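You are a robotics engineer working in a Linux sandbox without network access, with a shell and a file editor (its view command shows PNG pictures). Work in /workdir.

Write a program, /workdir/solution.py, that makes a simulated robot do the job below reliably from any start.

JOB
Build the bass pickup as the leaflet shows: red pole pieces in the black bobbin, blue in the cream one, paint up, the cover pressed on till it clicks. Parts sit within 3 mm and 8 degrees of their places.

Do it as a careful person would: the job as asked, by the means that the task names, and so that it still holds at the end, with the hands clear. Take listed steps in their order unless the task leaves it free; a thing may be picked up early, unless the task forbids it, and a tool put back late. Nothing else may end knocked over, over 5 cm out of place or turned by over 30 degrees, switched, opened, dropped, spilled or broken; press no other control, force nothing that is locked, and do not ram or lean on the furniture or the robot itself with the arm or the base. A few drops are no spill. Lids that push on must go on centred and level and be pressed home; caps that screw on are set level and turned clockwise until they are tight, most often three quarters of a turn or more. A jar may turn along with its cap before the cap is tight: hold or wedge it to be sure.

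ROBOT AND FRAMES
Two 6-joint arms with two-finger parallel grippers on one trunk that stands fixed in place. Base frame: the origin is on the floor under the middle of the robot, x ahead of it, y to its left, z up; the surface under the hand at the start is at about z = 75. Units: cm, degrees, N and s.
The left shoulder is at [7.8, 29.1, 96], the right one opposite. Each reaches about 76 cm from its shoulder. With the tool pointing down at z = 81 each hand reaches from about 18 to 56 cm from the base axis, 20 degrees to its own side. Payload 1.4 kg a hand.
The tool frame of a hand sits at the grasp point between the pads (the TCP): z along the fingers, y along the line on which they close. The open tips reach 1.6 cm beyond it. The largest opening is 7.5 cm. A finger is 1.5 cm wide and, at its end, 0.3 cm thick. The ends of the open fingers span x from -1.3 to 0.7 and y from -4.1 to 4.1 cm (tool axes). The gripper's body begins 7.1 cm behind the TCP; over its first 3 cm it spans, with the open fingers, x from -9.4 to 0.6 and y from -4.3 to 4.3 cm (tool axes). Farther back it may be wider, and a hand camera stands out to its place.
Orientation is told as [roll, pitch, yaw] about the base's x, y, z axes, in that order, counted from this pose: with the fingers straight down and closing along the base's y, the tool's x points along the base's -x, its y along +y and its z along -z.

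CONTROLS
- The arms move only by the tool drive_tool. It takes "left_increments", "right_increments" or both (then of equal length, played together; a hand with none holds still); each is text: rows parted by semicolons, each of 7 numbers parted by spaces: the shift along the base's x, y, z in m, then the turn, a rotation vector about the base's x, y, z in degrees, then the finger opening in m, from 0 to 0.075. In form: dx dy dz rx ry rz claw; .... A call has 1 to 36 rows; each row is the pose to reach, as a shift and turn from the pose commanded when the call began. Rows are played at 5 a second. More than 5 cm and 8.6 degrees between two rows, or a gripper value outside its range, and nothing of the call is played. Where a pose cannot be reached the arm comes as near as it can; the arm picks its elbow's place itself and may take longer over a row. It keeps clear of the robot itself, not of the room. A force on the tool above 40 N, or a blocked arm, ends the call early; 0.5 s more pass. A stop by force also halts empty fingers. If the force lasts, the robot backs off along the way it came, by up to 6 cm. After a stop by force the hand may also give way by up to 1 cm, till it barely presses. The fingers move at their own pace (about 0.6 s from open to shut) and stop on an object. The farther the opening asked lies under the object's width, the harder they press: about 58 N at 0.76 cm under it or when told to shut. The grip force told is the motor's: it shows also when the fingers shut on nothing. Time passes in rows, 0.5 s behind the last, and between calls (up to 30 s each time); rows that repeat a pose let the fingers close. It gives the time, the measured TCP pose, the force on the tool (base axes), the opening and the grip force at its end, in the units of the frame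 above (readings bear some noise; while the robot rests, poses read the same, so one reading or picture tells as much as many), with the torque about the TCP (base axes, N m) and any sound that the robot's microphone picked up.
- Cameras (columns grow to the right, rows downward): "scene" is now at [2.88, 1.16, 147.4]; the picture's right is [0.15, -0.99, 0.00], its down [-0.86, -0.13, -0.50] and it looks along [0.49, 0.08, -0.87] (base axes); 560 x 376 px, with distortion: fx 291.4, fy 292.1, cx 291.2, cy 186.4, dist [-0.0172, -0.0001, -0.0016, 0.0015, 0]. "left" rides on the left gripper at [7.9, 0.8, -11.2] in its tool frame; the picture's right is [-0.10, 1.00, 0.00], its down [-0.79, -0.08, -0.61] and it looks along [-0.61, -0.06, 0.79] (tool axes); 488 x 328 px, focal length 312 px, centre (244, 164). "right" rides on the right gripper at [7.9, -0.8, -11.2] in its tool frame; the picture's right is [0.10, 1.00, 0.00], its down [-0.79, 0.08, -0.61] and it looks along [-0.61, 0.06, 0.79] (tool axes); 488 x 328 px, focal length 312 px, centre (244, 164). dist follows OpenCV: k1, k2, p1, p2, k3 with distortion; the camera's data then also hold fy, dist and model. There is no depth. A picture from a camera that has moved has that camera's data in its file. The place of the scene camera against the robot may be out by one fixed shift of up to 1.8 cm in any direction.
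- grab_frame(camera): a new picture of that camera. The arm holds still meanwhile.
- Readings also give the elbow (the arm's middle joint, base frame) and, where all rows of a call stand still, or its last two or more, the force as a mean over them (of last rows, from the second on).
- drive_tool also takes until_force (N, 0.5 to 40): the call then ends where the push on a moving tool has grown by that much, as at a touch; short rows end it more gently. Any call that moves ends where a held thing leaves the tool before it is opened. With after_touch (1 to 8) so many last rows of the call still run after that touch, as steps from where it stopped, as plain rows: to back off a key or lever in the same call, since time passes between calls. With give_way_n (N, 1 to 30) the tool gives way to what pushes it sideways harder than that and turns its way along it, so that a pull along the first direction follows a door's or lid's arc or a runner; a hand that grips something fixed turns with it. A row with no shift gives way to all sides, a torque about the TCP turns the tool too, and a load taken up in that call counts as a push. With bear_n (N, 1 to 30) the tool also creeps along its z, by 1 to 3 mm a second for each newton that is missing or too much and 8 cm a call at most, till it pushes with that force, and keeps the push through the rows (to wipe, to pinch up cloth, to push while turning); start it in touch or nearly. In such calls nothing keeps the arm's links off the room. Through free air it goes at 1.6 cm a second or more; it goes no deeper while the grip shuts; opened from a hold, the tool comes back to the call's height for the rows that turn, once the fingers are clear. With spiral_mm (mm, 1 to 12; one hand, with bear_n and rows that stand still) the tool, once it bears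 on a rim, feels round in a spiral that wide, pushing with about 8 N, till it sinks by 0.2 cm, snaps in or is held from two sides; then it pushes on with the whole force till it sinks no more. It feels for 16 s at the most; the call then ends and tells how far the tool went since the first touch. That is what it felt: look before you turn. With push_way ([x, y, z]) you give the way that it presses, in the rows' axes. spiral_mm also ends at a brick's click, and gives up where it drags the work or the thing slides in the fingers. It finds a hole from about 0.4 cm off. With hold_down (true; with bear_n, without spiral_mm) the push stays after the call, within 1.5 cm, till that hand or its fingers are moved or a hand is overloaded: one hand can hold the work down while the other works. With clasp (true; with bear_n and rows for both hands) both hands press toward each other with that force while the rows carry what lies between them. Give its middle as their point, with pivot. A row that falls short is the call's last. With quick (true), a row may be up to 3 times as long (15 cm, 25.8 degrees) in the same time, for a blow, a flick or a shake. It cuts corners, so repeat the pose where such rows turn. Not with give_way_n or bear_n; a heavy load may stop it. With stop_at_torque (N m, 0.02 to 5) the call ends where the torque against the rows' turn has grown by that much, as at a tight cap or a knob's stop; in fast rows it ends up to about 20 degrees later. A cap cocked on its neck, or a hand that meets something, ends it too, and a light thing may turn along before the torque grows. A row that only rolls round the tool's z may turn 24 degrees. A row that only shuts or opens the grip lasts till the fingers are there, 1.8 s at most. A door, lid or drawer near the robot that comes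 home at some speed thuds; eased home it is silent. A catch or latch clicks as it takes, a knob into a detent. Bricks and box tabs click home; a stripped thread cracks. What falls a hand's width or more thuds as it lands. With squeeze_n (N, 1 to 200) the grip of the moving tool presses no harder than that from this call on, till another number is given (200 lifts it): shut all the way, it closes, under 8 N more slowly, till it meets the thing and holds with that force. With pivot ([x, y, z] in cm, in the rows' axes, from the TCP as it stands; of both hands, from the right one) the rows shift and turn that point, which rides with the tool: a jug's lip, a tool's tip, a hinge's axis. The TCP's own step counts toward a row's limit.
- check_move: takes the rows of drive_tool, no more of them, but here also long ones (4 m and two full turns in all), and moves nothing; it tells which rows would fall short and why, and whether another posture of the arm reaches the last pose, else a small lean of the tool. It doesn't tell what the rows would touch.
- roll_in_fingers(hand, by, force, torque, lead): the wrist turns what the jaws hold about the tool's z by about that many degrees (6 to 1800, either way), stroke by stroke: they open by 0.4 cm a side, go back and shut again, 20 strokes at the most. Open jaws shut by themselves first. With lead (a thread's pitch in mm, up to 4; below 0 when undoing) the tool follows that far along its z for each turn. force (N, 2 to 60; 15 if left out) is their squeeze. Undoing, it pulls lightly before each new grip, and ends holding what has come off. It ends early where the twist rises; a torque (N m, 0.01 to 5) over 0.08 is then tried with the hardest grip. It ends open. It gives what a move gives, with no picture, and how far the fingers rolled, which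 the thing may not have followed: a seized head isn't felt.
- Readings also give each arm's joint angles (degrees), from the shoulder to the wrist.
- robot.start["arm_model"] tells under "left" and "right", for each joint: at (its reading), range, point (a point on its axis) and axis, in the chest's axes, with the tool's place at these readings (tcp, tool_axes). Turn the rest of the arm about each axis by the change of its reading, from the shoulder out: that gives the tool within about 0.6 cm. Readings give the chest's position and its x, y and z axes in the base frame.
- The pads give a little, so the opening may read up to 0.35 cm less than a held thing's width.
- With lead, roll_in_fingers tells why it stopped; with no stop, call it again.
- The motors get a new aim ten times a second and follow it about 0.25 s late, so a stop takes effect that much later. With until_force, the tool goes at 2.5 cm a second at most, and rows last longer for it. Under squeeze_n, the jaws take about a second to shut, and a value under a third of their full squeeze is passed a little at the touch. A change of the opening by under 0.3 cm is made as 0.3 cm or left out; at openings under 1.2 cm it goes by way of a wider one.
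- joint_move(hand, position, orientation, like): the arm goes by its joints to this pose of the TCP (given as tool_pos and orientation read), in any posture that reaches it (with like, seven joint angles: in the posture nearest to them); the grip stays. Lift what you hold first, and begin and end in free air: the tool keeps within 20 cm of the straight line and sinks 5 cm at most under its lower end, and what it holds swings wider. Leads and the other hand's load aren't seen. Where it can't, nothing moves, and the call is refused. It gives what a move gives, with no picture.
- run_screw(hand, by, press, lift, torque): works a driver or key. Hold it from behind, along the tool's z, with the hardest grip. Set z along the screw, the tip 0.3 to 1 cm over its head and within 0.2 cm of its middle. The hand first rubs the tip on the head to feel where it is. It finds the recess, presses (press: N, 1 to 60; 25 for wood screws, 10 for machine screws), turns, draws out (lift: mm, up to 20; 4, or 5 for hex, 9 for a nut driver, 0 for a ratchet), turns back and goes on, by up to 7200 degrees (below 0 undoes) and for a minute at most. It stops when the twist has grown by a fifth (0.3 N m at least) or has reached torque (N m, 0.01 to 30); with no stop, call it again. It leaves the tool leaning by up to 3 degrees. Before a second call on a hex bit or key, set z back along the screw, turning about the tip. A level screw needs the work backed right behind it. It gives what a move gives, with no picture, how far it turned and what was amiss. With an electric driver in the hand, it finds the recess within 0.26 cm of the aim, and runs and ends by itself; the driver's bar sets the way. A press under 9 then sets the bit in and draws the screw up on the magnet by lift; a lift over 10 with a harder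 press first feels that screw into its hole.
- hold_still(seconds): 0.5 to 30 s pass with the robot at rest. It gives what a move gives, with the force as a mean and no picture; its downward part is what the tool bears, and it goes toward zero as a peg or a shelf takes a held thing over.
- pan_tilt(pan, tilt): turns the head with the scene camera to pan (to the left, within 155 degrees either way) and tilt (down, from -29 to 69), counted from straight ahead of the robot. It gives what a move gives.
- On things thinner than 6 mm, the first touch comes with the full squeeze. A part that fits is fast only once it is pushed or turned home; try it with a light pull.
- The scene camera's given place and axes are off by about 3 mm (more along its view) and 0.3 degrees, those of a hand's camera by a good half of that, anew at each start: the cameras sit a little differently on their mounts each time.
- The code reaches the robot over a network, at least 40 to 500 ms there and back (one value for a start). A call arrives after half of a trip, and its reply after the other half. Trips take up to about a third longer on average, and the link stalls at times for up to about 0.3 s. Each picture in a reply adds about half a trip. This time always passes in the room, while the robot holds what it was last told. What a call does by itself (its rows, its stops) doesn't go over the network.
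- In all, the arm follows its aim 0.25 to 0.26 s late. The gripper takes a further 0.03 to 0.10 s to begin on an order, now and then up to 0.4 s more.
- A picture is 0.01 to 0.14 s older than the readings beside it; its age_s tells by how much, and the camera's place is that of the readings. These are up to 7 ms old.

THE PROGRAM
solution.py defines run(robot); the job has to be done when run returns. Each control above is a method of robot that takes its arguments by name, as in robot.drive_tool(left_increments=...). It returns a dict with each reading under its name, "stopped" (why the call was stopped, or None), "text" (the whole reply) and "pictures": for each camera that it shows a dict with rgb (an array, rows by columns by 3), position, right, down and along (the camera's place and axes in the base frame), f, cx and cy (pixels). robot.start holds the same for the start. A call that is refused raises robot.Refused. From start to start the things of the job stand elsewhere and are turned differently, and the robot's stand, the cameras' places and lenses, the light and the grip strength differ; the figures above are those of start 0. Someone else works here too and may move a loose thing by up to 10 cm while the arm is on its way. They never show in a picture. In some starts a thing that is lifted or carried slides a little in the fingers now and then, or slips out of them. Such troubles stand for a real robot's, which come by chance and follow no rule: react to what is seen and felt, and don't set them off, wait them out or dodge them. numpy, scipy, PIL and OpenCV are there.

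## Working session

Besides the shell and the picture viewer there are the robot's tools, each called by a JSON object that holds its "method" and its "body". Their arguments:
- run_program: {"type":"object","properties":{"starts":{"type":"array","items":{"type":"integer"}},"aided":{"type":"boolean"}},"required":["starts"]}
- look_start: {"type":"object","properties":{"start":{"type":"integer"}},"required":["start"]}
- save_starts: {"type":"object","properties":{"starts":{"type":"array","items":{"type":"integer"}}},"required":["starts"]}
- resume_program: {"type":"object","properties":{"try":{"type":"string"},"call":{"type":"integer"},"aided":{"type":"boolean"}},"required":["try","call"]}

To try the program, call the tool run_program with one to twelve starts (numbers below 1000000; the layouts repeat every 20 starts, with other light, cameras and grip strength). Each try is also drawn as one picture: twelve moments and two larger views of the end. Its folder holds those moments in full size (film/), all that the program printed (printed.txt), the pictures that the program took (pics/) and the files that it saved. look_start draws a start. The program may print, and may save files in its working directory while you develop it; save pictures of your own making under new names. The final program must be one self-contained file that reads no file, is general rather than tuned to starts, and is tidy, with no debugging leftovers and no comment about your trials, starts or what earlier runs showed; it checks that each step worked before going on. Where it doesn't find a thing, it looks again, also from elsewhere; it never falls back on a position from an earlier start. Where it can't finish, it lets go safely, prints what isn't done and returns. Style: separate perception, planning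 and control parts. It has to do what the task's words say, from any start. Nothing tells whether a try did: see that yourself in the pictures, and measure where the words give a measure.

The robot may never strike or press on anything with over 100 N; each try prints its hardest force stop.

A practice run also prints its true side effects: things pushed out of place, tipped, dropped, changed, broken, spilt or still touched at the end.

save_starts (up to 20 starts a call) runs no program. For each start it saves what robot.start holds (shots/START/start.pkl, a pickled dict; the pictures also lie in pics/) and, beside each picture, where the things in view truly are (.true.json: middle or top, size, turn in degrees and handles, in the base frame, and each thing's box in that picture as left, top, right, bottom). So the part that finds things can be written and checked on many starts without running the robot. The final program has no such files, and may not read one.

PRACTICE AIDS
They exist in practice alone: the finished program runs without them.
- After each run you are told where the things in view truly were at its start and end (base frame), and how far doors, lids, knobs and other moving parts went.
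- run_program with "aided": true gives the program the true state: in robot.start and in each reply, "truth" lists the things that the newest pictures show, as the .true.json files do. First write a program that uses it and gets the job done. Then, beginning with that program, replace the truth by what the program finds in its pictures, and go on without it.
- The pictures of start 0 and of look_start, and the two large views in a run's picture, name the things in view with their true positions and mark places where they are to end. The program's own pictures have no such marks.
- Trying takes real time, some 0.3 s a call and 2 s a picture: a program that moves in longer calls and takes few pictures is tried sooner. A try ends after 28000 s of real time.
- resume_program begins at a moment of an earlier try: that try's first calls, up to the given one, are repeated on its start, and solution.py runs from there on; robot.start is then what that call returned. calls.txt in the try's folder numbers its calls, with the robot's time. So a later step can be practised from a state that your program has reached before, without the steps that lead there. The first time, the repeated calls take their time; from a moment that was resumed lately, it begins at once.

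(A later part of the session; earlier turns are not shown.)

```bash
cd /workdir && cat src/c_vision.py src/d_calibration.py
```

```text
# ======================================================================================
# Perception: pictures and edge fitting
# ======================================================================================

def camera_pose(data):
    axes = np.column_stack([data["right"], data["down"], data["along"]])
    return Pose(Rotation.from_matrix(axes).as_matrix(), data["position"])


def sample(image, pixels):
    """Bilinear values of an image at pixels (..., 2)."""
    flat = np.asarray(pixels, np.float32).reshape(-1, pixels.shape[-2], 2)
    values = cv2.remap(image, flat[..., 0], flat[..., 1], cv2.INTER_LINEAR)
    return values.reshape(pixels.shape[:-1] + image.shape[2:])


def white_balance(rgb):
    """Channel gains that make the commonest colour of the lighter pixels grey."""
    colours = rgb[::4, ::4].reshape(-1, 3) + 1
    light = colours[(colours.mean(1) > np.median(colours.mean(1))) & (colours.max(1) < 250)]
    if len(light) < 50:
        return np.ones(3, np.float32)
    return np.median(light.mean(1, keepdims=True) / light, 0)


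DIRECTIONS = 12


class Picture:
    """A hand camera's picture. `camera` is the best estimate of where it was taken from."""

    def __init__(self, data):
        self.rgb = np.asarray(data["rgb"], np.float32)
        self.focal = data["f"]
        self.centre = np.array([data["cx"], data["cy"]]) - 0.5
        self.camera = camera_pose(data)
        self.smooth = cv2.GaussianBlur(self.rgb, (0, 0), 0.7)
        self.slopes = [cv2.Sobel(self.smooth, cv2.CV_32F, *d, scale=1 / 8) for d in ((1, 0), (0, 1))]
        self.level = cv2.GaussianBlur(self.rgb.mean(2), (0, 0), 2.0) + 25
        self.clear = np.zeros(self.rgb.shape[:2], np.uint8)
        self.clear[3:-3, 3:-3] = 1
        self.balanced = self.smooth * white_balance(self.smooth)
        self.maps, self.paints = [], {}

    def pixels(self, points):
        """Pixels of points given in the camera's frame."""
        return points[..., :2] / np.maximum(points[..., 2:], 0.5) * self.focal + self.centre

    def project(self, points):
        return self.pixels(self.camera.inv(points))

    def rays(self, pixels):
        flat = (np.asarray(pixels, float) - self.centre) / self.focal
        return np.concatenate([flat, np.ones(flat.shape[:-1] + (1,))], -1) @ self.camera.R.T

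    def on_level(self, pixels, z):
        """Where the rays through pixels meet the level plane at height z."""
        rays = self.rays(pixels)
        return self.camera.p + rays * (z - self.camera.p[2]) / np.minimum(rays[..., 2:], -0.02)

    def without(self, solids, margin=2):
        """A copy in which convex solids (points in the camera's frame) are masked out."""
        masked = copy.copy(self)
        masked.clear = self.clear.copy()
        for solid in solids:
            if solid[:, 2].min() > 1.0:
                hull = cv2.convexHull(np.round(self.pixels(solid)).astype(np.int32))
                cv2.fillConvexPoly(masked.clear, hull, 0)
                if margin:
                    cv2.polylines(masked.clear, [hull], True, 0, 2 * margin)
        return masked

    def hiding(self, solids, margin=1):
        """A copy in which solids (given in the board's frame) are masked out."""
        return self.without([self.camera.inv(solid.outline()) for solid in solids], margin)

    def shows(self, pixels):
        """Which pixels lie inside the picture and are not masked."""
        rows, cols = self.clear.shape
        at = np.round(pixels).astype(int)
        return self.clear[np.clip(at[..., 1], 0, rows - 1), np.clip(at[..., 0], 0, cols - 1)] > 0

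    def layout(self, edges, seen, border=0):
        """Pixels and normals of edges whose frame is at `seen` in the camera's, and which of
        them are in view and not blurred into the foot of their wall."""
        points = seen(edges.points)
        pixels = self.pixels(points)
        along = self.pixels(points + 0.01 * edges.tangents @ seen.R.T) - pixels
        normals = along[:, ::-1] * [1, -1] / (np.linalg.norm(along, axis=1)[:, None] + 1e-9)
        below = self.pixels(points - edges.drop[:, None] * seen.R[:, 2]) - pixels
        wall = np.abs((below * normals).sum(1))
        facing = (edges.outward @ seen.R.T * points).sum(1) < 0
        distinct = np.where(facing, (wall > 2.2) | (edges.drop == 0), edges.drop >= 0)
        inside = (np.abs(pixels - self.centre) < self.centre + border).all(1) if border else self.shows(pixels)
        return pixels, normals, distinct & inside & (points[:, 2] > 2)

    def contrast(self, pixels, normals):
        """Colour slope across edges, and the share of it that runs along them."""
        gx, gy = (sample(s, pixels) for s in self.slopes)
        across = gx * normals[..., :1] + gy * normals[..., 1:]
        along = gy * normals[..., :1] - gx * normals[..., 1:]
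        return np.sqrt((across ** 2).mean(-1)), np.sqrt((along ** 2).mean(-1))

    def find_edges(self, pixels, normals, reach):
        """Offsets along the normals of the three clearest edges within reach (nan if none)."""
        steps = np.arange(-reach - 1, reach + 1.01, 0.5)
        probes = pixels[:, None] + steps[None, :, None] * normals[:, None]
        across, along = self.contrast(probes, normals[:, None])
        left, mid, right = across[:, :-2], across[:, 1:-1], across[:, 2:]
        strength = (across / np.maximum(sample(self.level, probes), 1))[:, 1:-1]
        peak = (mid > left) & (mid >= right) & (mid > 1.3 * along[:, 1:-1]) & (strength > 0.018)
        strength = np.where(peak & self.shows(probes[:, 1:-1]), strength, 0)
        strength[strength < 0.3 * strength.max(1, keepdims=True)] = 0
        best = np.argsort(-strength, 1)[:, :3]
        offsets = steps[1:-1] + 0.25 * (left - right) / np.minimum(left - 2 * mid + right, -1e-6)
        offsets[strength == 0] = np.nan
        return np.take_along_axis(offsets, best, 1)

    def paint(self, colour):
        """How clearly each pixel shows red or blue paint (0 to 1)."""
        if colour not in self.paints:
            red, green, blue = np.moveaxis(self.balanced, 2, 0)
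            if colour == "red":
                chroma, full = red - green - 2.5 * np.maximum(green - blue, 0), red
            else:
                chroma, full = blue - np.maximum(red, green - 0.3 * (blue - red)), blue
            self.paints[colour] = np.clip((chroma / (np.minimum(full, 130) + 15) - 0.14) / 0.16, 0, 1)
        return self.paints[colour] * self.clear

    def gradient(self):
        """Size and direction of the steepest change of colour at each pixel."""
        gx, gy = self.slopes
        xx, xy, yy = (gx * gx).mean(2), (gx * gy).mean(2), (gy * gy).mean(2)
        return np.sqrt(xx + yy), np.arctan2(2 * xy, xx - yy) / 2

    def edge_points(self):
        """Pixels on clear edges, and the direction in which each edge runs."""
        size, direction = self.gradient()
        strong = (size > 0.04 * self.level) & (size > 0.85 * cv2.dilate(size, np.ones((3, 3))))
        rows, cols = np.nonzero(strong & (self.clear > 0))
        return np.c_[cols, rows], np.c_[-np.sin(direction[rows, cols]), np.cos(direction[rows, cols])]

    def edge_maps(self):
        """For each of the edge directions, how near each pixel is to a clear edge (0 to 1)."""
        if not self.maps:
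            size, direction = self.gradient()
            ridge = size > 0.75 * cv2.dilate(size, np.ones((3, 3)))
            strength = np.clip((size / self.level - 0.008) / 0.025, 0, 1) * ridge
            for k in range(DIRECTIONS):
                agreement = np.clip((np.cos(2 * direction - 2 * np.pi * k / DIRECTIONS) - 0.6) / 0.3, 0, 1)
                near = cv2.dilate(strength * agreement, np.ones((3, 3)))
                self.maps.append((255 * cv2.GaussianBlur(near, (0, 0), 0.8)).astype(np.uint8))
            self.maps[:] = [np.array(self.maps)]
        return self.maps[0]

    def support(self, pixels, normals):
        """How much speaks for edges at pixels (..., n, 2) with these normals."""
        bins = np.round(np.arctan2(normals[..., 1], normals[..., 0]) / np.pi * DIRECTIONS).astype(int) % DIRECTIONS
        cols, rows = np.moveaxis(np.clip(np.round(pixels), 0, np.array(self.clear.shape[::-1]) - 1).astype(int), -1, 0)
        return ((self.edge_maps()[bins, rows, cols] / np.float32(255) - 0.35) * self.clear[rows, cols]).sum(-1)


class Fit:
    """Result of an edge fit: parameters, their information, and how well the edges matched."""

    def __init__(self, x, information, matched, shown):
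        self.x, self.information, self.matched, self.shown = x, information, matched, shown
        self.share = matched / max(shown, 1)


EDGE_NOISE = 1.0


def fit_edges(views, information, reaches, guess=None):
    """Finds the parameters x (prior: zero, with the given information) that lay edges on what
    pictures show. Each view is (picture, edges, place): place(x) gives the pose of the edges'
    frame in the camera's. The search narrows through the reaches (pixels)."""
    x = np.zeros(len(information)) if guess is None else guess
    total, matched, shown = information, 0, 0
    for reach in reaches:
        rows, offsets = [], []
        for picture, edges, place in views:
            seen = place(x)
            pixels, normals, usable = picture.layout(edges, seen)
            if not usable.any():
                continue
            points, pixels, normals = edges.points[usable], pixels[usable], normals[usable]
            offsets.append(picture.find_edges(pixels, normals, reach))
            moved = [picture.pixels(place(x + 1e-4 * e)(points)) for e in np.eye(len(x))]
            rows.append((((np.array(moved) - pixels) * normals).sum(2) / 1e-4).T)
        if not rows:
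            break
        J, offsets = np.vstack(rows), np.nan_to_num(np.vstack(offsets), nan=1e3)
        step = np.zeros(len(x))
        for width in np.geomspace(reach, max(0.7, reach / 4), 5):
            gaps = offsets - (J @ step)[:, None]
            gap = np.take_along_axis(gaps, np.abs(gaps).argmin(1)[:, None], 1)[:, 0]
            weight = 1 / (1 + (gap / width) ** 2) ** 2 / EDGE_NOISE ** 2
            total = information + J.T @ (J * weight[:, None])
            step += np.linalg.solve(total, J.T @ (weight * gap) - information @ (x + step))
        x = x + step
        matched, shown = int((np.abs(gap) < 0.9).sum()), len(gap)
    return Fit(x, total, matched, shown)


def search_edges(view, information, count=3):
    """The best few distinct parameter guesses within the prior's reach, for one view."""
    picture, edges, place = view
    zero = np.zeros(len(information))
    pixels, normals, usable = picture.layout(edges, place(zero), border=30)
    if usable.sum() < 6:
        return [zero]
    keep = np.flatnonzero(usable)[::1 + usable.sum() // 220]
    points, pixels, normals = edges.points[keep], pixels[keep], normals[keep]
    root = np.linalg.cholesky(np.linalg.inv(information))
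    flows = np.array([picture.pixels(place(1e-3 * column)(points)) - pixels for column in root.T]) / 1e-3
    basis, sizes, _ = np.linalg.svd(flows.reshape(len(zero), -1) / np.sqrt(len(keep)), full_matrices=False)
    basis, sizes = basis[:, :4], sizes[:4] + 1e-6
    step = 2.0
    while np.prod(2 * np.round(3.3 * sizes / step) + 1) > 30000:
        step *= 1.1
    ranges = [np.arange(-n, n + 1) * step / size for size, n in zip(sizes, np.round(3.3 * sizes / step))]
    grid = np.stack(np.meshgrid(*ranges), -1).reshape(-1, len(sizes))
    grid = grid[(grid ** 2).sum(1) < 15]
    flows = (basis.T @ flows.reshape(len(zero), -1)).astype(np.float32)
    moved = (grid.astype(np.float32) @ flows).reshape(len(grid), -1, 2) + pixels.astype(np.float32)
    scores = picture.support(moved, normals) - 0.5 * (grid ** 2).sum(1)
    guesses = []
    while len(guesses) < count and scores.max() > -1e6:
        best = grid[scores.argmax()]
        guesses.append(root @ basis @ best)
        scores[np.linalg.norm((grid - best) * sizes, axis=1) < 2 * step] = -1e9
    return guesses


def track_edges(view, information):
    """The best fit of one view anywhere within the prior's reach."""
    fits = [fit_edges([view], information, (4, 3, 2), guess) for guess in search_edges(view, information)]
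    return max(fits, key=lambda fit: fit.matched - 0.35 * fit.shown - 0.5 * fit.x @ information @ fit.x)


# ======================================================================================
# Perception: where the hands truly are
# ======================================================================================

SIDES = ("left", "right")


class ArmModel:
    """Turns an arm's readings into the true pose of its hand and camera.

    Its 12 parameters are six joint offsets, the sag of three joints under gravity, and a turn
    of the camera on its mount. The camera's place on the hand is measured from the fingers."""

    SPREAD = np.radians([1.0, 1.5, 1.5, 2.0, 2.0, 2.0, 1.0, 1.0, 1.0, 0.2, 0.2, 0.2])
    PLAY = np.radians([0.35, 0.25, 0.25, 0.35, 0.4, 0.35])

    def __init__(self, start, side):
        self.side = side
        self.chain = Chain(start, side)
        self.read_mount = self.chain.tool0.inv @ camera_pose(start["pictures"][side])
        self.mount = Pose(self.read_mount.R, CAMERA_AT[side])
        self.params = np.zeros(len(self.SPREAD))

    def loads(self, q):
        """Gravity's lever on the three joints that carry the arm, each about 1 at full stretch."""
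        tool, points, axes = self.chain.frames(q)
        masses = np.array([(points[1] + points[2]) / 2, (points[2] + points[3]) / 2,
                           (points[4] + tool.p) / 2])
        levers = [np.cross(masses[j - 1:] - points[j], -EZ).sum(0) @ axes[j] for j in (1, 2, 3)]
        return np.array(levers) / [100, 40, 10]

    def errors(self, loads, params=None):
        params = self.params if params is None else params
        return params[:6] + np.r_[0, loads * params[6:9], 0, 0]

    def camera_on_hand(self, params=None):
        """The mount, turned about the finger tips so that these keep their place in the picture."""
        R = turn((self.params if params is None else params)[9:])
        return Pose(R, TIP - R @ TIP) @ self.mount

    def hand(self, q, play=0.0):
        """True pose of the hand at joint readings q."""
        return self.chain.pose(q + self.errors(self.loads(q)) + play)

    def readings_for(self, goal, seed=None, play=0.0):
        """Joint readings at which the hand truly is at goal, or None."""
        q = self.chain.solve(goal, seed)
        return None if q is None else q - self.errors(self.loads(q)) - play

    def fingers(self, opening):
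        """The fingers and the gripper's body as convex solids in the camera's frame."""
        groups = [("near", "near_out", "far", "knee", "heel", "back"),
                  ("knee", "shoulder", "root", "root_top", "heel", "back")]
        solids = [finger_points(g, sign, opening) for g in groups for sign in (1, -1)]
        solids.append(box_corners((-1.0, -7.5, -8.0), (0.8, 7.5, -5.6)))
        return [self.mount.inv(solid) for solid in solids]

    def measure_mount(self, pictures, opening):
        """Finds the camera's place on the hand from the outline of the open fingers."""
        edges = finger_edges(opening)
        views = [(p, edges, lambda x: self.mount.shifted(x).inv) for p in pictures]
        fit = fit_edges(views, np.eye(3) / 0.3 ** 2, (12, 6, 3, 2))
        self.mount = self.mount.shifted(fit.x)
        return fit


class Calibration:
    """Kalman filter over both arms' parameters and the board's place (x, y, z, yaw), fed by the
    edges of the board, its racks and the baseplate in each picture."""

    def __init__(self, start):
        self.arms = {side: ArmModel(start, side) for side in SIDES}
        self.state = np.zeros(28)
        self.state[26] = TABLE_Z + BOARD_THICK
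        spread = np.r_[ArmModel.SPREAD, ArmModel.SPREAD, 30, 30, 0.3, 0.3]
        self.covariance = np.diag(spread ** 2)

    @staticmethod
    def board_at(state):
        return Pose(turn(EZ * state[-1]), state[-4:-1])

    @property
    def board(self):
        return self.board_at(self.state)

    @staticmethod
    def indices(side):
        return np.r_[12 * SIDES.index(side) + np.arange(12), 24:28]

    def prior(self, side):
        """Information on one arm's parameters, the board's place and the play of the joints."""
        own = self.indices(side)
        information = np.diag(np.r_[np.zeros(16), ArmModel.PLAY ** -2])
        information[:16, :16] = np.linalg.inv(self.covariance[np.ix_(own, own)])
        return information

    def viewer(self, side, q):
        """The board as the camera sees it, as a function of changes to what prior() covers."""
        arm, base = self.arms[side], self.state[self.indices(side)]
        loads = arm.loads(q)

        def place(x):
            state = base + x[:16]
            hand = arm.chain.pose(q + arm.errors(loads, state[:12]) + x[16:])
            return (hand @ arm.camera_on_hand(state[:12])).inv @ self.board_at(state)
        return place

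    def update(self, side, change, information):
        """Takes over the result of a fit that began from prior(side)."""
        own = self.indices(side)
        before = self.covariance[np.ix_(own, own)]
        gain = self.covariance[:, own] @ np.linalg.inv(before)
        self.state = self.state + gain @ change[:16]
        self.covariance = self.covariance - gain @ (before - np.linalg.inv(information)[:16, :16]) @ gain.T
        for name, arm in self.arms.items():
            arm.params = self.state[self.indices(name)[:12]]

    def match(self, side, picture, q, guess=None):
        """Fits the board's edges in a picture, beginning from a guess of the changes."""
        place, prior = self.viewer(side, q), self.prior(side)
        if guess is None:
            return track_edges((picture, BOARD_EDGES, place), prior)
        return fit_edges([(picture, BOARD_EDGES, place)], prior, (10, 6, 3, 2, 2), guess)

    def observe(self, side, picture, q, learn=True):
        """Matches a picture, learns from it if the match is good, and gives the fit its camera."""
        fit, place = self.match(side, picture, q), self.viewer(side, q)
        fit.good = fit.share > 0.6 and fit.matched >= 15
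        fit.camera = place(fit.x * fit.good).inv
        if learn and fit.share > 0.7 and fit.matched >= 60:
            self.update(side, fit.x, fit.information)
        return fit

    def guesses(self, side, picture, q):
        """Changes that would lay one of the model's racks on a wooden strip in the picture."""
        place, prior = self.viewer(side, q), self.prior(side)
        for outline in wooden_strips(picture):
            for x, y in RACK_AT:
                corners = np.array([[x + sx * RACK_HALF[0], y + sy * RACK_HALF[1], RACK_TOP]
                                    for sx, sy in STRIP_CORNERS])
                change = np.zeros(len(prior))
                change[12:14] = (picture.on_level(outline, self.board.p[2] + RACK_TOP)
                                 - self.board(corners)).mean(0)[:2]
                for _ in range(4):
                    now = picture.pixels(place(change)(corners)).ravel()
                    J = np.array([picture.pixels(place(change + 1e-4 * e)(corners)).ravel() - now
                                  for e in np.eye(len(prior))]).T / 1e-4 / 2.5
                    change += np.linalg.solve(prior + J.T @ J,
                                              J.T @ (outline.ravel() - now) / 2.5 - prior @ change)
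                if change @ prior @ change < 40:
                    yield change


STRIP_CORNERS = ((1, 1), (1, -1), (-1, -1), (-1, 1))


def wooden_strips(picture):
    """Pixel corners of yellow strips that have the size of a rack."""
    red, green, blue = np.moveaxis(picture.balanced, 2, 0)
    yellowness = (red - blue) / (red + 10) * (green > 0.6 * red) * (picture.clear > 0)
    level = TABLE_Z + BOARD_THICK + RACK_TOP
    found = []
    for threshold in (0.2, 0.28, 0.14, 0.38, 0.09):
        mask = cv2.morphologyEx((yellowness > threshold).astype(np.uint8), cv2.MORPH_OPEN, np.ones((5, 5)))
        for contour in cv2.findContours(mask, cv2.RETR_EXTERNAL, cv2.CHAIN_APPROX_NONE)[0]:
            box = cv2.minAreaRect(picture.on_level(contour[:, 0], level)[:, :2].astype(np.float32))
            width, length = sorted(box[1])
            known = any(np.hypot(*np.subtract(box[0], middle)) < 1 for middle in found)
            if not known and abs(length / (2 * RACK_HALF[1]) - 1) < 0.15 and 1.7 < width < 3.6:
                corners = cv2.boxPoints(box)
                order = [np.argmax((corners - box[0]) @ [sx * 6, sy]) for sx, sy in STRIP_CORNERS]
                if len(set(order)) == 4:
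                    found.append(box[0])
                    yield picture.project(np.c_[corners[order], np.full(4, level)])
```

```bash
cd /workdir && cat src/e_scene.py src/f_finding.py
```

```text
# ======================================================================================
# The scene: what stands where
# ======================================================================================

class Solid:
    """A box, or an upright cylinder if `round`, with its middle at pose."""

    def __init__(self, pose, half, round=False):
        self.pose, self.half, self.round = pose, np.asarray(half, float), round

    @staticmethod
    def between(low, high):
        return Solid(Pose(None, np.add(low, high) / 2), np.subtract(high, low) / 2)

    def outline(self):
        """Points whose convex hull is the solid."""
        if self.round:
            return self.pose(np.vstack([circle(EZ * z, self.half[0], 12).points for z in (-self.half[2], self.half[2])]))
        return self.pose(box_corners(-self.half, self.half))

    def surface(self):
        """Points along the solid's edges and, if it is round, its sides."""
        if self.round:
            return self.pose(np.vstack([circle(EZ * z, self.half[0], 12).points
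                                        for z in np.linspace(-1, 1, 4) * self.half[2]]))
        return self.pose(slab(EZ * self.half[2], self.half, 0.4, 2 * self.half[2]).points)

    def distance(self, points):
        local = np.abs((points - self.pose.p) @ self.pose.R)
        if self.round:
            out = np.stack([np.hypot(local[..., 0], local[..., 1]), local[..., 2]], -1) - self.half[1:]
        else:
            out = local - self.half
        return np.linalg.norm(np.maximum(out, 0), axis=-1) + np.minimum(out.max(-1), 0)


SIZES = {"pole": (POLE_RADIUS, POLE_RADIUS, POLE_LONG / 2),
         "bobbin": (*BOBBIN_HALF, BOBBIN_HIGH / 2), "cover": (*COVER_HALF, COVER_HIGH / 2)}


class Part:
    """A loose part; its pose is that of its top face in the board's frame."""

    def __init__(self, kind, colour, pose):
        self.kind, self.colour, self.pose = kind, colour, pose
        self.half = np.array(SIZES[kind])
        self.fitted = False
        self.sureness = 0.0

    def __str__(self):
        return f"{self.colour} {self.kind}"

    def at(self, pose):
        moved = copy.copy(self)
        moved.pose = pose
        return moved

    @property
    def foot(self):
        return self.pose((0, 0, -2 * self.half[2]))

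    @property
    def middle(self):
        return self.pose((0, 0, -self.half[2]))

    @property
    def tilt(self):
        return angle_between(self.pose.R[:, 2], EZ)

    def solid(self):
        return Solid(Pose(self.pose.R, self.middle), self.half, self.kind == "pole")

    def edges(self, seen):
        """Its edges for a camera in whose frame it is at `seen`."""
        if self.kind == "pole":
            return pole_edges(seen.inv.p)
        edges = BOBBIN_EDGES if self.kind == "bobbin" else COVER_EDGES
        if angle_between(seen.inv.p, EZ) > 68:
            return edges[edges.drop != 0]
        return edges


LEAFLET_FOOT, LEAFLET_LEAN = Pose(about(EY, 22.5), (12.4, -12.0, -BOARD_THICK)), (5.0, 25.5, 14.0)
SUPPORTS = [Solid.between((-200, -200, -50), (200, 200, -BOARD_THICK)),
            Solid.between((-BOARD_HALF[0], -BOARD_HALF[1], -5), (*BOARD_HALF, 0)),
            Solid.between((-PLATE_HALF[0], -PLATE_HALF[1], -1), (*PLATE_HALF, PLATE_TOP))]
RACKS = [Solid(Pose(None, (x, y, RACK_TOP / 2)), (*RACK_HALF, RACK_TOP / 2)) for x, y in RACK_AT]
SUPPORTS += RACKS
PINS = [Solid(Pose(None, (x, y, 0)), (0.2, 0.2, PIN_TOP), True) for x in (-PIN_X, PIN_X) for y in (-PIN_Y, PIN_Y)]
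TAB_PINS = [Solid(Pose(None, (0, y, 0)), (TAB_HALF, TAB_HALF, 0.7)) for y in (-5.7, 5.7)]
BACKGROUND = [Solid(LEAFLET_FOOT @ Pose(None, (LEAFLET_LEAN[0], 0, LEAFLET_LEAN[2])), LEAFLET_LEAN),
              Solid.between((15.4, 13, -5), (60, 90, 5.5)), Solid.between((25, -90, -5), (60, 90, 22))]


@functools.lru_cache(64)
def hand_points(opening):
    """Points on the hand's surface (tool frame), close together near the finger tips."""
    points = []
    for back in (0, 0.3, 0.6, 1.0, 1.5, 2.1, 2.8, 3.6, 4.4, 5.2, 6.2, 7.4, 8.7):
        near, far = 0.65, -0.45 - np.interp(back, (0, 5.1, 8.7), (0, 4.5, 8.9))
        thick = np.interp(back, (0, 2.7, 5.9, 7.0), (0.28, 0.76, 2.1, 2.7))
        for share in np.linspace(0, 1, 4 if back < 2 else 6):
            for y in (0, thick + (0.3 - thick) * share):
                points += [(near + (far - near) * share, s * (opening / 2 + y), TIP[2] - back) for s in (1, -1)]
    points += [(x, y, z) for x in (-9.4, -7, -4.5, -2, 0.8) for y in (-4.5, -2.2, 0, 2.2, 4.5) for z in (-7.1, -11, -16)]
    points += [(x, y, -6.5) for x in (-1.5, 0.8) for y in (-6.5, 6.5)]
    lens = Pose(about(EY, -37.7), (7.9, 0, -11.2))
    return np.vstack([points, lens(box_corners((-2.4, -3.2, -2.6), (2.4, 3.2, 0.4)))])


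class Scene:
    """The fixed things and the parts seen so far."""

    def __init__(self):
        self.parts = []

    def solids(self, but=()):
        return SUPPORTS + PINS + TAB_PINS + BACKGROUND + [p.solid() for p in self.parts if p not in but]

    def heights(self, points, but=()):
        """The height of what lies under points."""
        heights = np.full(len(points), -BOARD_THICK)
        for solid in SUPPORTS + [p.solid() for p in self.parts if p not in but and p.kind != "pole" and p.tilt < 3]:
            top = solid.pose.p[2] + solid.half[2]
            under = solid.distance(np.c_[points[:, :2], np.full(len(points), top - 0.01)]) < 0
            heights[under] = np.maximum(heights[under], top)
        return heights

    def in_bore(self, part):
        """Whether a pole piece stands in a hole of a rack or of a bobbin."""
        bores = [(x, y + k * RACK_PITCH, 0) for x, y in RACK_AT for k in (-1.5, -0.5, 0.5, 1.5)]
        bores += [p.pose((0, y, 0)) for p in self.parts if p.kind == "bobbin" for y in BORE_Y]
        nearest = np.linalg.norm((bores - part.middle)[:, :2], axis=1).min()
        return part.kind == "pole" and abs(part.tilt - 90) > 80 and nearest < 0.35

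    def floors(self, part):
        """The heights on which a pole piece at about its place may rest."""
        if self.in_bore(part):
            return np.array([SEAT if np.hypot(*part.middle[:2]) < 4 else 0.0])
        return self.heights(part.middle + circle((0, 0, 0), 0.35, 8).points)

    def resting(self, part):
        """The pose in which a bobbin or cover would come to rest from where it is."""
        foot = rectangle((0, 0, -2 * part.half[2]), part.half[:2] - 0.06, 0.12, 0).points
        pose, middle = part.pose, part.middle
        for _ in range(3):
            points = pose(foot)
            plane = optimize.linprog([1, 0, 0], -np.c_[np.ones(len(foot)), points[:, :2] - middle[:2]],
                                     -self.heights(points, [part]), bounds=[(-2, 9), (-1.3, 1.3), (-1.3, 1.3)]).x
            up = unit([-plane[1], -plane[2], 1])
            top = np.r_[middle[:2], plane[0] + part.half[2] / up[2]] + part.half[2] * up
            pose = Pose(turn_onto(pose.R[:, 2], up) @ pose.R, top)
        return pose

    def gap_under(self, part):
        """How far a part is from touching anything else; negative if it sinks into something."""
        points = part.solid().surface()
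        if self.in_bore(part):
            return points[:, 2].min() - self.floors(part)[0]
        return min(solid.distance(points).min() for solid in self.solids([part]) if solid not in BACKGROUND)

    def clearance(self, poses, opening, but=(), carried=None):
        """Least gap between the hand at these poses and anything else. Points far from the tips
        are less sure, so they count as nearer. `carried` are more points in the tool's frame."""
        points = hand_points(round(float(opening), 1))
        doubt = 0.07 * np.maximum(np.linalg.norm(points[:, ::2] - TIP[::2], axis=1) - 1.2, 0)
        if carried is not None:
            points, doubt = np.vstack([points, carried]), np.r_[doubt, np.zeros(len(carried))]
        points = np.array([pose(points) for pose in poses])
        low, high = points.min((0, 1)) - 4, points.max((0, 1)) + 4
        gap = 4.0
        for solid in self.solids(but):
            corners = solid.outline()
            if (corners.max(0) > low).all() and (corners.min(0) < high).all():
                gap = min(gap, (solid.distance(points) - doubt).min())
        return gap


# ======================================================================================
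# Perception: finding the parts
# ======================================================================================

class Volume:
    """Gathers what several pictures show at each point of a grid over the table."""

    LOW, STEP, SHAPE = np.array([-14.5, -42.0, -0.75]), 0.25, (17, 350, 128)

    def __init__(self):
        points = self.point(np.moveaxis(np.indices(self.SHAPE), 0, -1))
        self.open = np.all([solid.distance(points) > -0.7 for solid in BACKGROUND], 0)

    def point(self, index):
        return self.LOW + self.STEP * np.asarray(index)[..., ::-1]

    def cast(self, picture, image):
        """The image's value at each grid point."""
        lens = np.array([[picture.focal, 0, picture.centre[0]], [0, picture.focal, picture.centre[1]], [0, 0, 1]])
        planes = [np.c_[self.STEP * EX, self.STEP * EY, self.point((k, 0, 0)) - picture.camera.p]
                  for k in range(self.SHAPE[0])]
        return np.array([cv2.warpPerspective(image.astype(np.float32), lens @ picture.camera.R.T @ plane,
                                             self.SHAPE[:0:-1], flags=cv2.INTER_LINEAR | cv2.WARP_INVERSE_MAP)
                         for plane in planes])

    def views(self, pictures):
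        return sum(self.cast(p, p.clear) for p in pictures)

    def paint(self, pictures, colour):
        """The share of the pictures that show paint around each grid point."""
        share = sum(self.cast(p, p.paint(colour)) for p in pictures) / (self.views(pictures) + 0.5)
        return ndimage.uniform_filter(share, 3) * self.open

    def edges(self, pictures):
        """Evidence for a level edge of each direction through each grid point."""
        total = np.zeros((DIRECTIONS, *self.SHAPE), np.uint8)
        for picture in pictures:
            pixels, tangents = picture.edge_points()
            along = picture.on_level(pixels + tangents, 0) - picture.on_level(pixels, 0)
            bins = np.arctan2(along[:, 1], along[:, 0]) / np.pi * DIRECTIONS
            marks = np.zeros_like(total)
            for k in range(self.SHAPE[0]):
                points = picture.on_level(pixels, self.point((k, 0, 0))[2])
                i, j, _ = np.round((points - self.LOW) / self.STEP).astype(int).T
                inside = (i >= 0) & (i < self.SHAPE[2]) & (j >= 0) & (j < self.SHAPE[1])
                for rounded in (np.floor, np.ceil):
                    marks[rounded(bins[inside]).astype(int) % DIRECTIONS, k, j[inside], i[inside]] = 1
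            total += marks + cv2.dilate(marks.reshape(-1, self.SHAPE[2]), np.ones((3, 3))).reshape(total.shape)
        return (total * (40 * self.open / (self.views(pictures) + 1))).astype(np.int16)

    def best_poses(self, evidence, edges, attitudes, count):
        """The poses, from among attitudes at given heights, in which the edges have most evidence."""
        pad = np.array([12, 24, 24])
        evidence = np.pad(evidence, [(0, 0)] + [(n, n) for n in pad])
        best, which = np.zeros(self.SHAPE[1:], np.int16), np.zeros(self.SHAPE[1:], int)
        for number, attitude in enumerate(attitudes):
            tangents = edges.tangents @ attitude.R.T
            bins = np.round(np.arctan2(tangents[:, 1], tangents[:, 0]) / np.pi * DIRECTIONS).astype(int)
            cells = np.round((attitude(edges.points) - self.LOW * EZ) / self.STEP).astype(int)[:, ::-1] + pad
            score = np.zeros_like(best)
            for direction, (k, j, i) in zip(bins % DIRECTIONS, cells):
                score += evidence[direction, k, j:j + best.shape[0], i:i + best.shape[1]]
            which[score > best] = number
            np.maximum(best, score, out=best)
        for _ in range(count):
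            j, i = np.unravel_index(best.argmax(), best.shape)
            yield attitudes[which[j, i]].shifted(self.point((0, j, i)) * [1, 1, 0])
            best[max(0, j - 4):j + 5, max(0, i - 4):i + 5] = 0


def information_of(spread):
    """Information of a pose that may shift (cm) and turn (degrees) by about `spread`."""
    return np.diag((np.r_[spread[:3], np.radians(spread[3:])] + 1e-4) ** -2)


def views_of(part, pictures, edges=None):
    base = part.pose
    return [(p, edges or part.edges(p.camera.inv @ base), lambda x, eye=p.camera.inv: eye @ base.nudged(x))
            for p in pictures]


def fit_part(part, pictures, spread, reaches=(4, 3, 2), edges=None):
    """Moves a part to where its edges fit the pictures best."""
    fit = fit_edges(views_of(part, pictures, edges), information_of(spread), reaches)
    part.pose = part.pose.nudged(fit.x)
    return fit


def showing(pictures, point):
    return [p for p in pictures if p.shows(p.project(point + box_corners((-1, -1, 0), (1, 1, 0)))).any()]


TOP_FACES = {"bobbin": rectangle((0, 0, 0), BOBBIN_HALF, 1.2, 0)
             + sum(circle((0, y, 0), BORE_RADIUS, 8) for y in BORE_Y),
             "cover": rectangle((0, 0, 0), COVER_HALF, 0.9, 0)
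             + sum(circle((x, y, 0), COVER_BORE, 6) for x in (-PIN_X, PIN_X) for y in BORE_Y)}


def block_attitudes(kind):
    """How a bobbin or cover may lie: level, or tilted over an edge, with the height of its top."""
    corners = Part(kind, "", Pose()).solid().outline()
    leans = [np.eye(3)] + [about(axis, tilt) for tilt in (8, 15, 23, 31, 40) for axis in (EX, EY, -EX, -EY)]
    turns = [lean @ about(EZ, yaw) for lean in leans for yaw in range(0, 180, 5)]
    poses = [Pose(R, EZ * (level - (corners @ R[2]).min())) for R in turns for level in (-BOARD_THICK, 0)]
    return [pose for pose in poses if pose.p[2] < 2 * SIZES[kind][2] + 0.7]


def settle(part, pictures, scene):
    """Fits a bobbin or cover in a pose in which it can rest, and notes how well that fits."""
    fit_part(part, pictures, (0.3, 0.3, 0.15, 4, 4, 4), (6, 4, 3))
    free = part.pose
    level = min((-BOARD_THICK, 0), key=lambda z: abs(z + part.half[2] - part.middle[2]))
    flat = Pose(turn_onto(free.R[:, 2], EZ) @ free.R, np.r_[free.p[:2], level + 2 * part.half[2]])
    results = []
    for pose, loose, worth in ((flat, 0, 1.0), (scene.resting(part), 1, 0.97), (free, 2, 0.85)):
        part.pose = pose
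        fit = fit_part(part, pictures, (0.2, 0.2, 0.02 * loose ** 2, 0.5 * loose ** 2, 0.5 * loose ** 2, 3))
        results.append((fit.matched / (fit.shown + 40) * worth - max(0, abs(scene.gap_under(part)) - 0.25), part.pose))
    outline, part.pose = max(results, key=lambda result: result[0])
    holes = part.edges(Pose(None, -EZ))
    fits = [fit_part(copy.copy(part), [p], (0.06, 0.06, 0, 0, 0, 0.5), (2, 2), holes[holes.drop == 0])
            for p in pictures if angle_between(p.camera.p - part.pose.p, part.pose.R[:, 2]) < 62]
    part.sureness = (outline + sum(f.matched for f in fits) / (sum(f.shown for f in fits) + 30)) / 2


def shade(part, pictures):
    """Whether a bobbin's top face is black or cream."""
    spots = part.pose([(x, y, 0) for x in (-0.8, 0.8) for y in (-3.8, -1.9, 0, 1.9, 3.8)])
    ratios = []
    for picture in pictures:
        pixels = picture.project(spots)
        usual = np.median(picture.level[picture.clear > 0])
        ratios += list(sample(picture.level, pixels)[picture.shows(pixels)] / usual)
    return "cream" if ratios and np.median(ratios) > 0.85 else "black"


def find_block(kind, pictures, scene, volume):
    """The likeliest bobbin or cover that the pictures show, apart from those in the scene."""
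    pictures = [p.hiding(RACKS + [part.solid() for part in scene.parts]) for p in pictures]
    guesses = []
    for pose in volume.best_poses(volume.edges(pictures), TOP_FACES[kind], block_attitudes(kind), 10):
        guesses.append(Part(kind, "black", pose))
        settle(guesses[-1], showing(pictures, pose.p), scene)
        if guesses[-1].sureness > 0.75:
            break
    part = max(guesses, key=lambda guess: guess.sureness)
    if kind == "bobbin":
        part.colour = shade(part, pictures)
    return part


def paint_patches(point, colour, pictures):
    """For each picture that shows a pole's worth of paint near a point: the picture, the pixels
    around the point, and how clearly each shows paint."""
    for picture in pictures:
        radius = 1.05 * picture.focal / np.linalg.norm(point - picture.camera.p)
        steps = np.linspace(-radius, radius, 25)
        disc = np.stack(np.meshgrid(steps, steps), -1).reshape(-1, 2)
        disc = disc[np.hypot(*disc.T) <= radius] + picture.project(point)
        paint = sample(picture.paint(colour), disc)
        if picture.shows(disc).mean() > 0.85 and 0.1 < paint.mean() < 0.7:
            yield picture, disc, paint


def paint_middle(point, colour, pictures):
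    """The middle of the patch of paint that several pictures show near a point."""
    for _ in range(3):
        normal, right = 0.02 * np.eye(3), 0.02 * point
        for picture, disc, paint in paint_patches(point, colour, pictures):
            ray = unit(picture.rays(paint @ disc / paint.sum()))
            across = np.eye(3) - np.outer(ray, ray)
            normal, right = normal + across, right + across @ picture.camera.p
        point = np.linalg.solve(normal, right)
    return point


def meets_paint(pose, eye, rays):
    """Which rays from the eye meet a pole piece at this pose on its paint."""
    eye, rays = pose.inv(eye), rays @ pose.R + 1e-9
    square, middle = (rays[:, :2] ** 2).sum(1), -rays[:, :2] @ eye[:2]
    chord = np.sqrt(np.maximum(middle ** 2 - square * (eye[:2] @ eye[:2] - POLE_RADIUS ** 2), 0))
    ends = np.sort((np.array([[0], [-POLE_LONG]]) - eye[2]) / rays[:, 2], 0)
    enter, leave = np.maximum((middle - chord) / square, ends[0]), np.minimum((middle + chord) / square, ends[1])
    return (enter < leave) & (eye[2] + enter * rays[:, 2] > -PAINT_LONG)


def paint_mismatch(pose, patches):
    """How unlike the patches of paint are to those that a pole piece at this pose would show."""
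    total = 0.0
    for picture, disc, paint in patches:
        expected = meets_paint(pose, picture.camera.p, picture.rays(disc)) + 1e-6
        shift = expected @ disc / expected.sum() - paint @ disc / paint.sum()
        expected = meets_paint(pose, picture.camera.p, picture.rays(disc + shift))
        total += np.abs(expected - paint).sum() / paint.sum()
    return total / len(patches)


def edge_support(part, pictures):
    """How much speaks for a part's edges in the pictures."""
    layouts = [(p, *p.layout(edges, place(np.zeros(6)))) for p, edges, place in views_of(part, pictures)]
    return sum(p.support(pixels[usable], normals[usable]) for p, pixels, normals, usable in layouts)


POLE_AXES = [(EZ, 0.0), (-EZ, 0.5)] + [(about(EZ, yaw) @ about(EY, tilt) @ EZ, 0.2 if tilt == 90 else 0.8)
                                       for tilt in (30, 60, 90, 120) for yaw in range(0, 360, 15)]


def orient_pole(colour, point, pictures, scene):
    """The pole piece whose paint is near a point (standing, upside down, lying or leaning), or None."""
    middle = paint_middle(point, colour, pictures)
    patches = list(paint_patches(middle, colour, pictures))
    pictures = [picture for picture, _, _ in patches]
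    scored = []
    for axis, rarity in POLE_AXES:
        part = Part("pole", colour, Pose(turn_onto(EZ, axis), middle + axis * PAINT_LONG / 2))
        gap = abs(scene.gap_under(part))
        if gap < 0.6 and len(patches) > 1:
            scored.append((rarity + (gap / 0.25) ** 2 + 12 * paint_mismatch(part.pose, patches)
                           - 0.08 * edge_support(part, pictures) / len(pictures), part))
    if not scored:
        return None
    part = min(scored, key=lambda pair: pair[0])[1]
    if abs(part.tilt % 90 - 45) > 40:
        foot = part.solid().surface()[:, 2].min()
        levels = scene.floors(part)
        part.pose = part.pose.shifted(EZ * (levels[np.abs(levels - foot).argmin()] - foot))
    fit_part(part, pictures, pole_spread(part, 0.15), (3, 2))
    return part


def pole_spread(part, shift):
    """How a pole piece may differ from its pose and still stand, lie or lean as it does."""
    if abs(part.tilt % 90 - 45) < 40:
        return shift, shift, 0.1, 8, 8, 8
    return shift, shift, 0, 0, 0, 8 * (abs(part.tilt - 90) < 5)


def find_pole(colour, pictures, scene, volume):
    """The clearest pole piece of a colour that the pictures show apart from those in the scene, or None."""
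    pictures = [p.hiding([part.solid() for part in scene.parts if part.colour == colour]) for p in pictures]
    scores = volume.paint(pictures, colour)
    for _ in range(6):
        k, j, i = np.unravel_index(scores.argmax(), scores.shape)
        if scores[k, j, i] < 0.5:
            break
        part = orient_pole(colour, volume.point((k, j, i)), pictures, scene)
        if part:
            part.sureness = scores[k, j, i]
            return part
        scores[:, max(0, j - 4):j + 5, max(0, i - 4):i + 5] = 0
    return None


def paint_score(part, picture):
    """How well the paint around a pole piece agrees with its pose: 1 at best, 0 or less if it isn't there."""
    middle = part.pose((0, 0, -PAINT_LONG / 2))
    steps = np.linspace(-1, 1, 25) * picture.focal / np.linalg.norm(middle - picture.camera.p)
    pixels = np.stack(np.meshgrid(steps, steps), -1).reshape(-1, 2) + picture.project(middle)
    paint = sample(picture.paint(part.colour), pixels)
    expected = meets_paint(part.pose, picture.camera.p, picture.rays(pixels)) & picture.shows(pixels)
    return (paint[expected].sum() - 0.7 * paint[~expected].sum()) / (expected.sum() + 10)


def follow(part, picture, spread, frame=Pose()):
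    """Looks in one picture for a part that may have moved by about `spread` along a frame's axes.
    The fit has the part's pose, a score to compare fits by, and whether the part was seen."""
    local, eye = frame.inv @ part.pose, picture.camera.inv @ frame
    view = picture, part.edges(eye @ local), lambda x: eye @ local.nudged(x)
    information = information_of(spread)
    fits = [fit_edges([view], information, (3, 2, 2), guess)
            for guess in [np.zeros(6)] + search_edges(view, information, 4)]
    for fit in fits:
        fit.pose = frame @ local.nudged(fit.x)
        fit.score = fit.matched - 0.35 * fit.shown - 0.5 * fit.x @ information @ fit.x
        fit.seen = fit.share > 0.5 and fit.matched > 40
        if part.kind == "pole":
            paint = fit.paint = paint_score(part.at(fit.pose), picture)
            fit.score, fit.seen = fit.score + 40 * paint, paint > 0.25
    return max(fits, key=lambda fit: fit.score)
```

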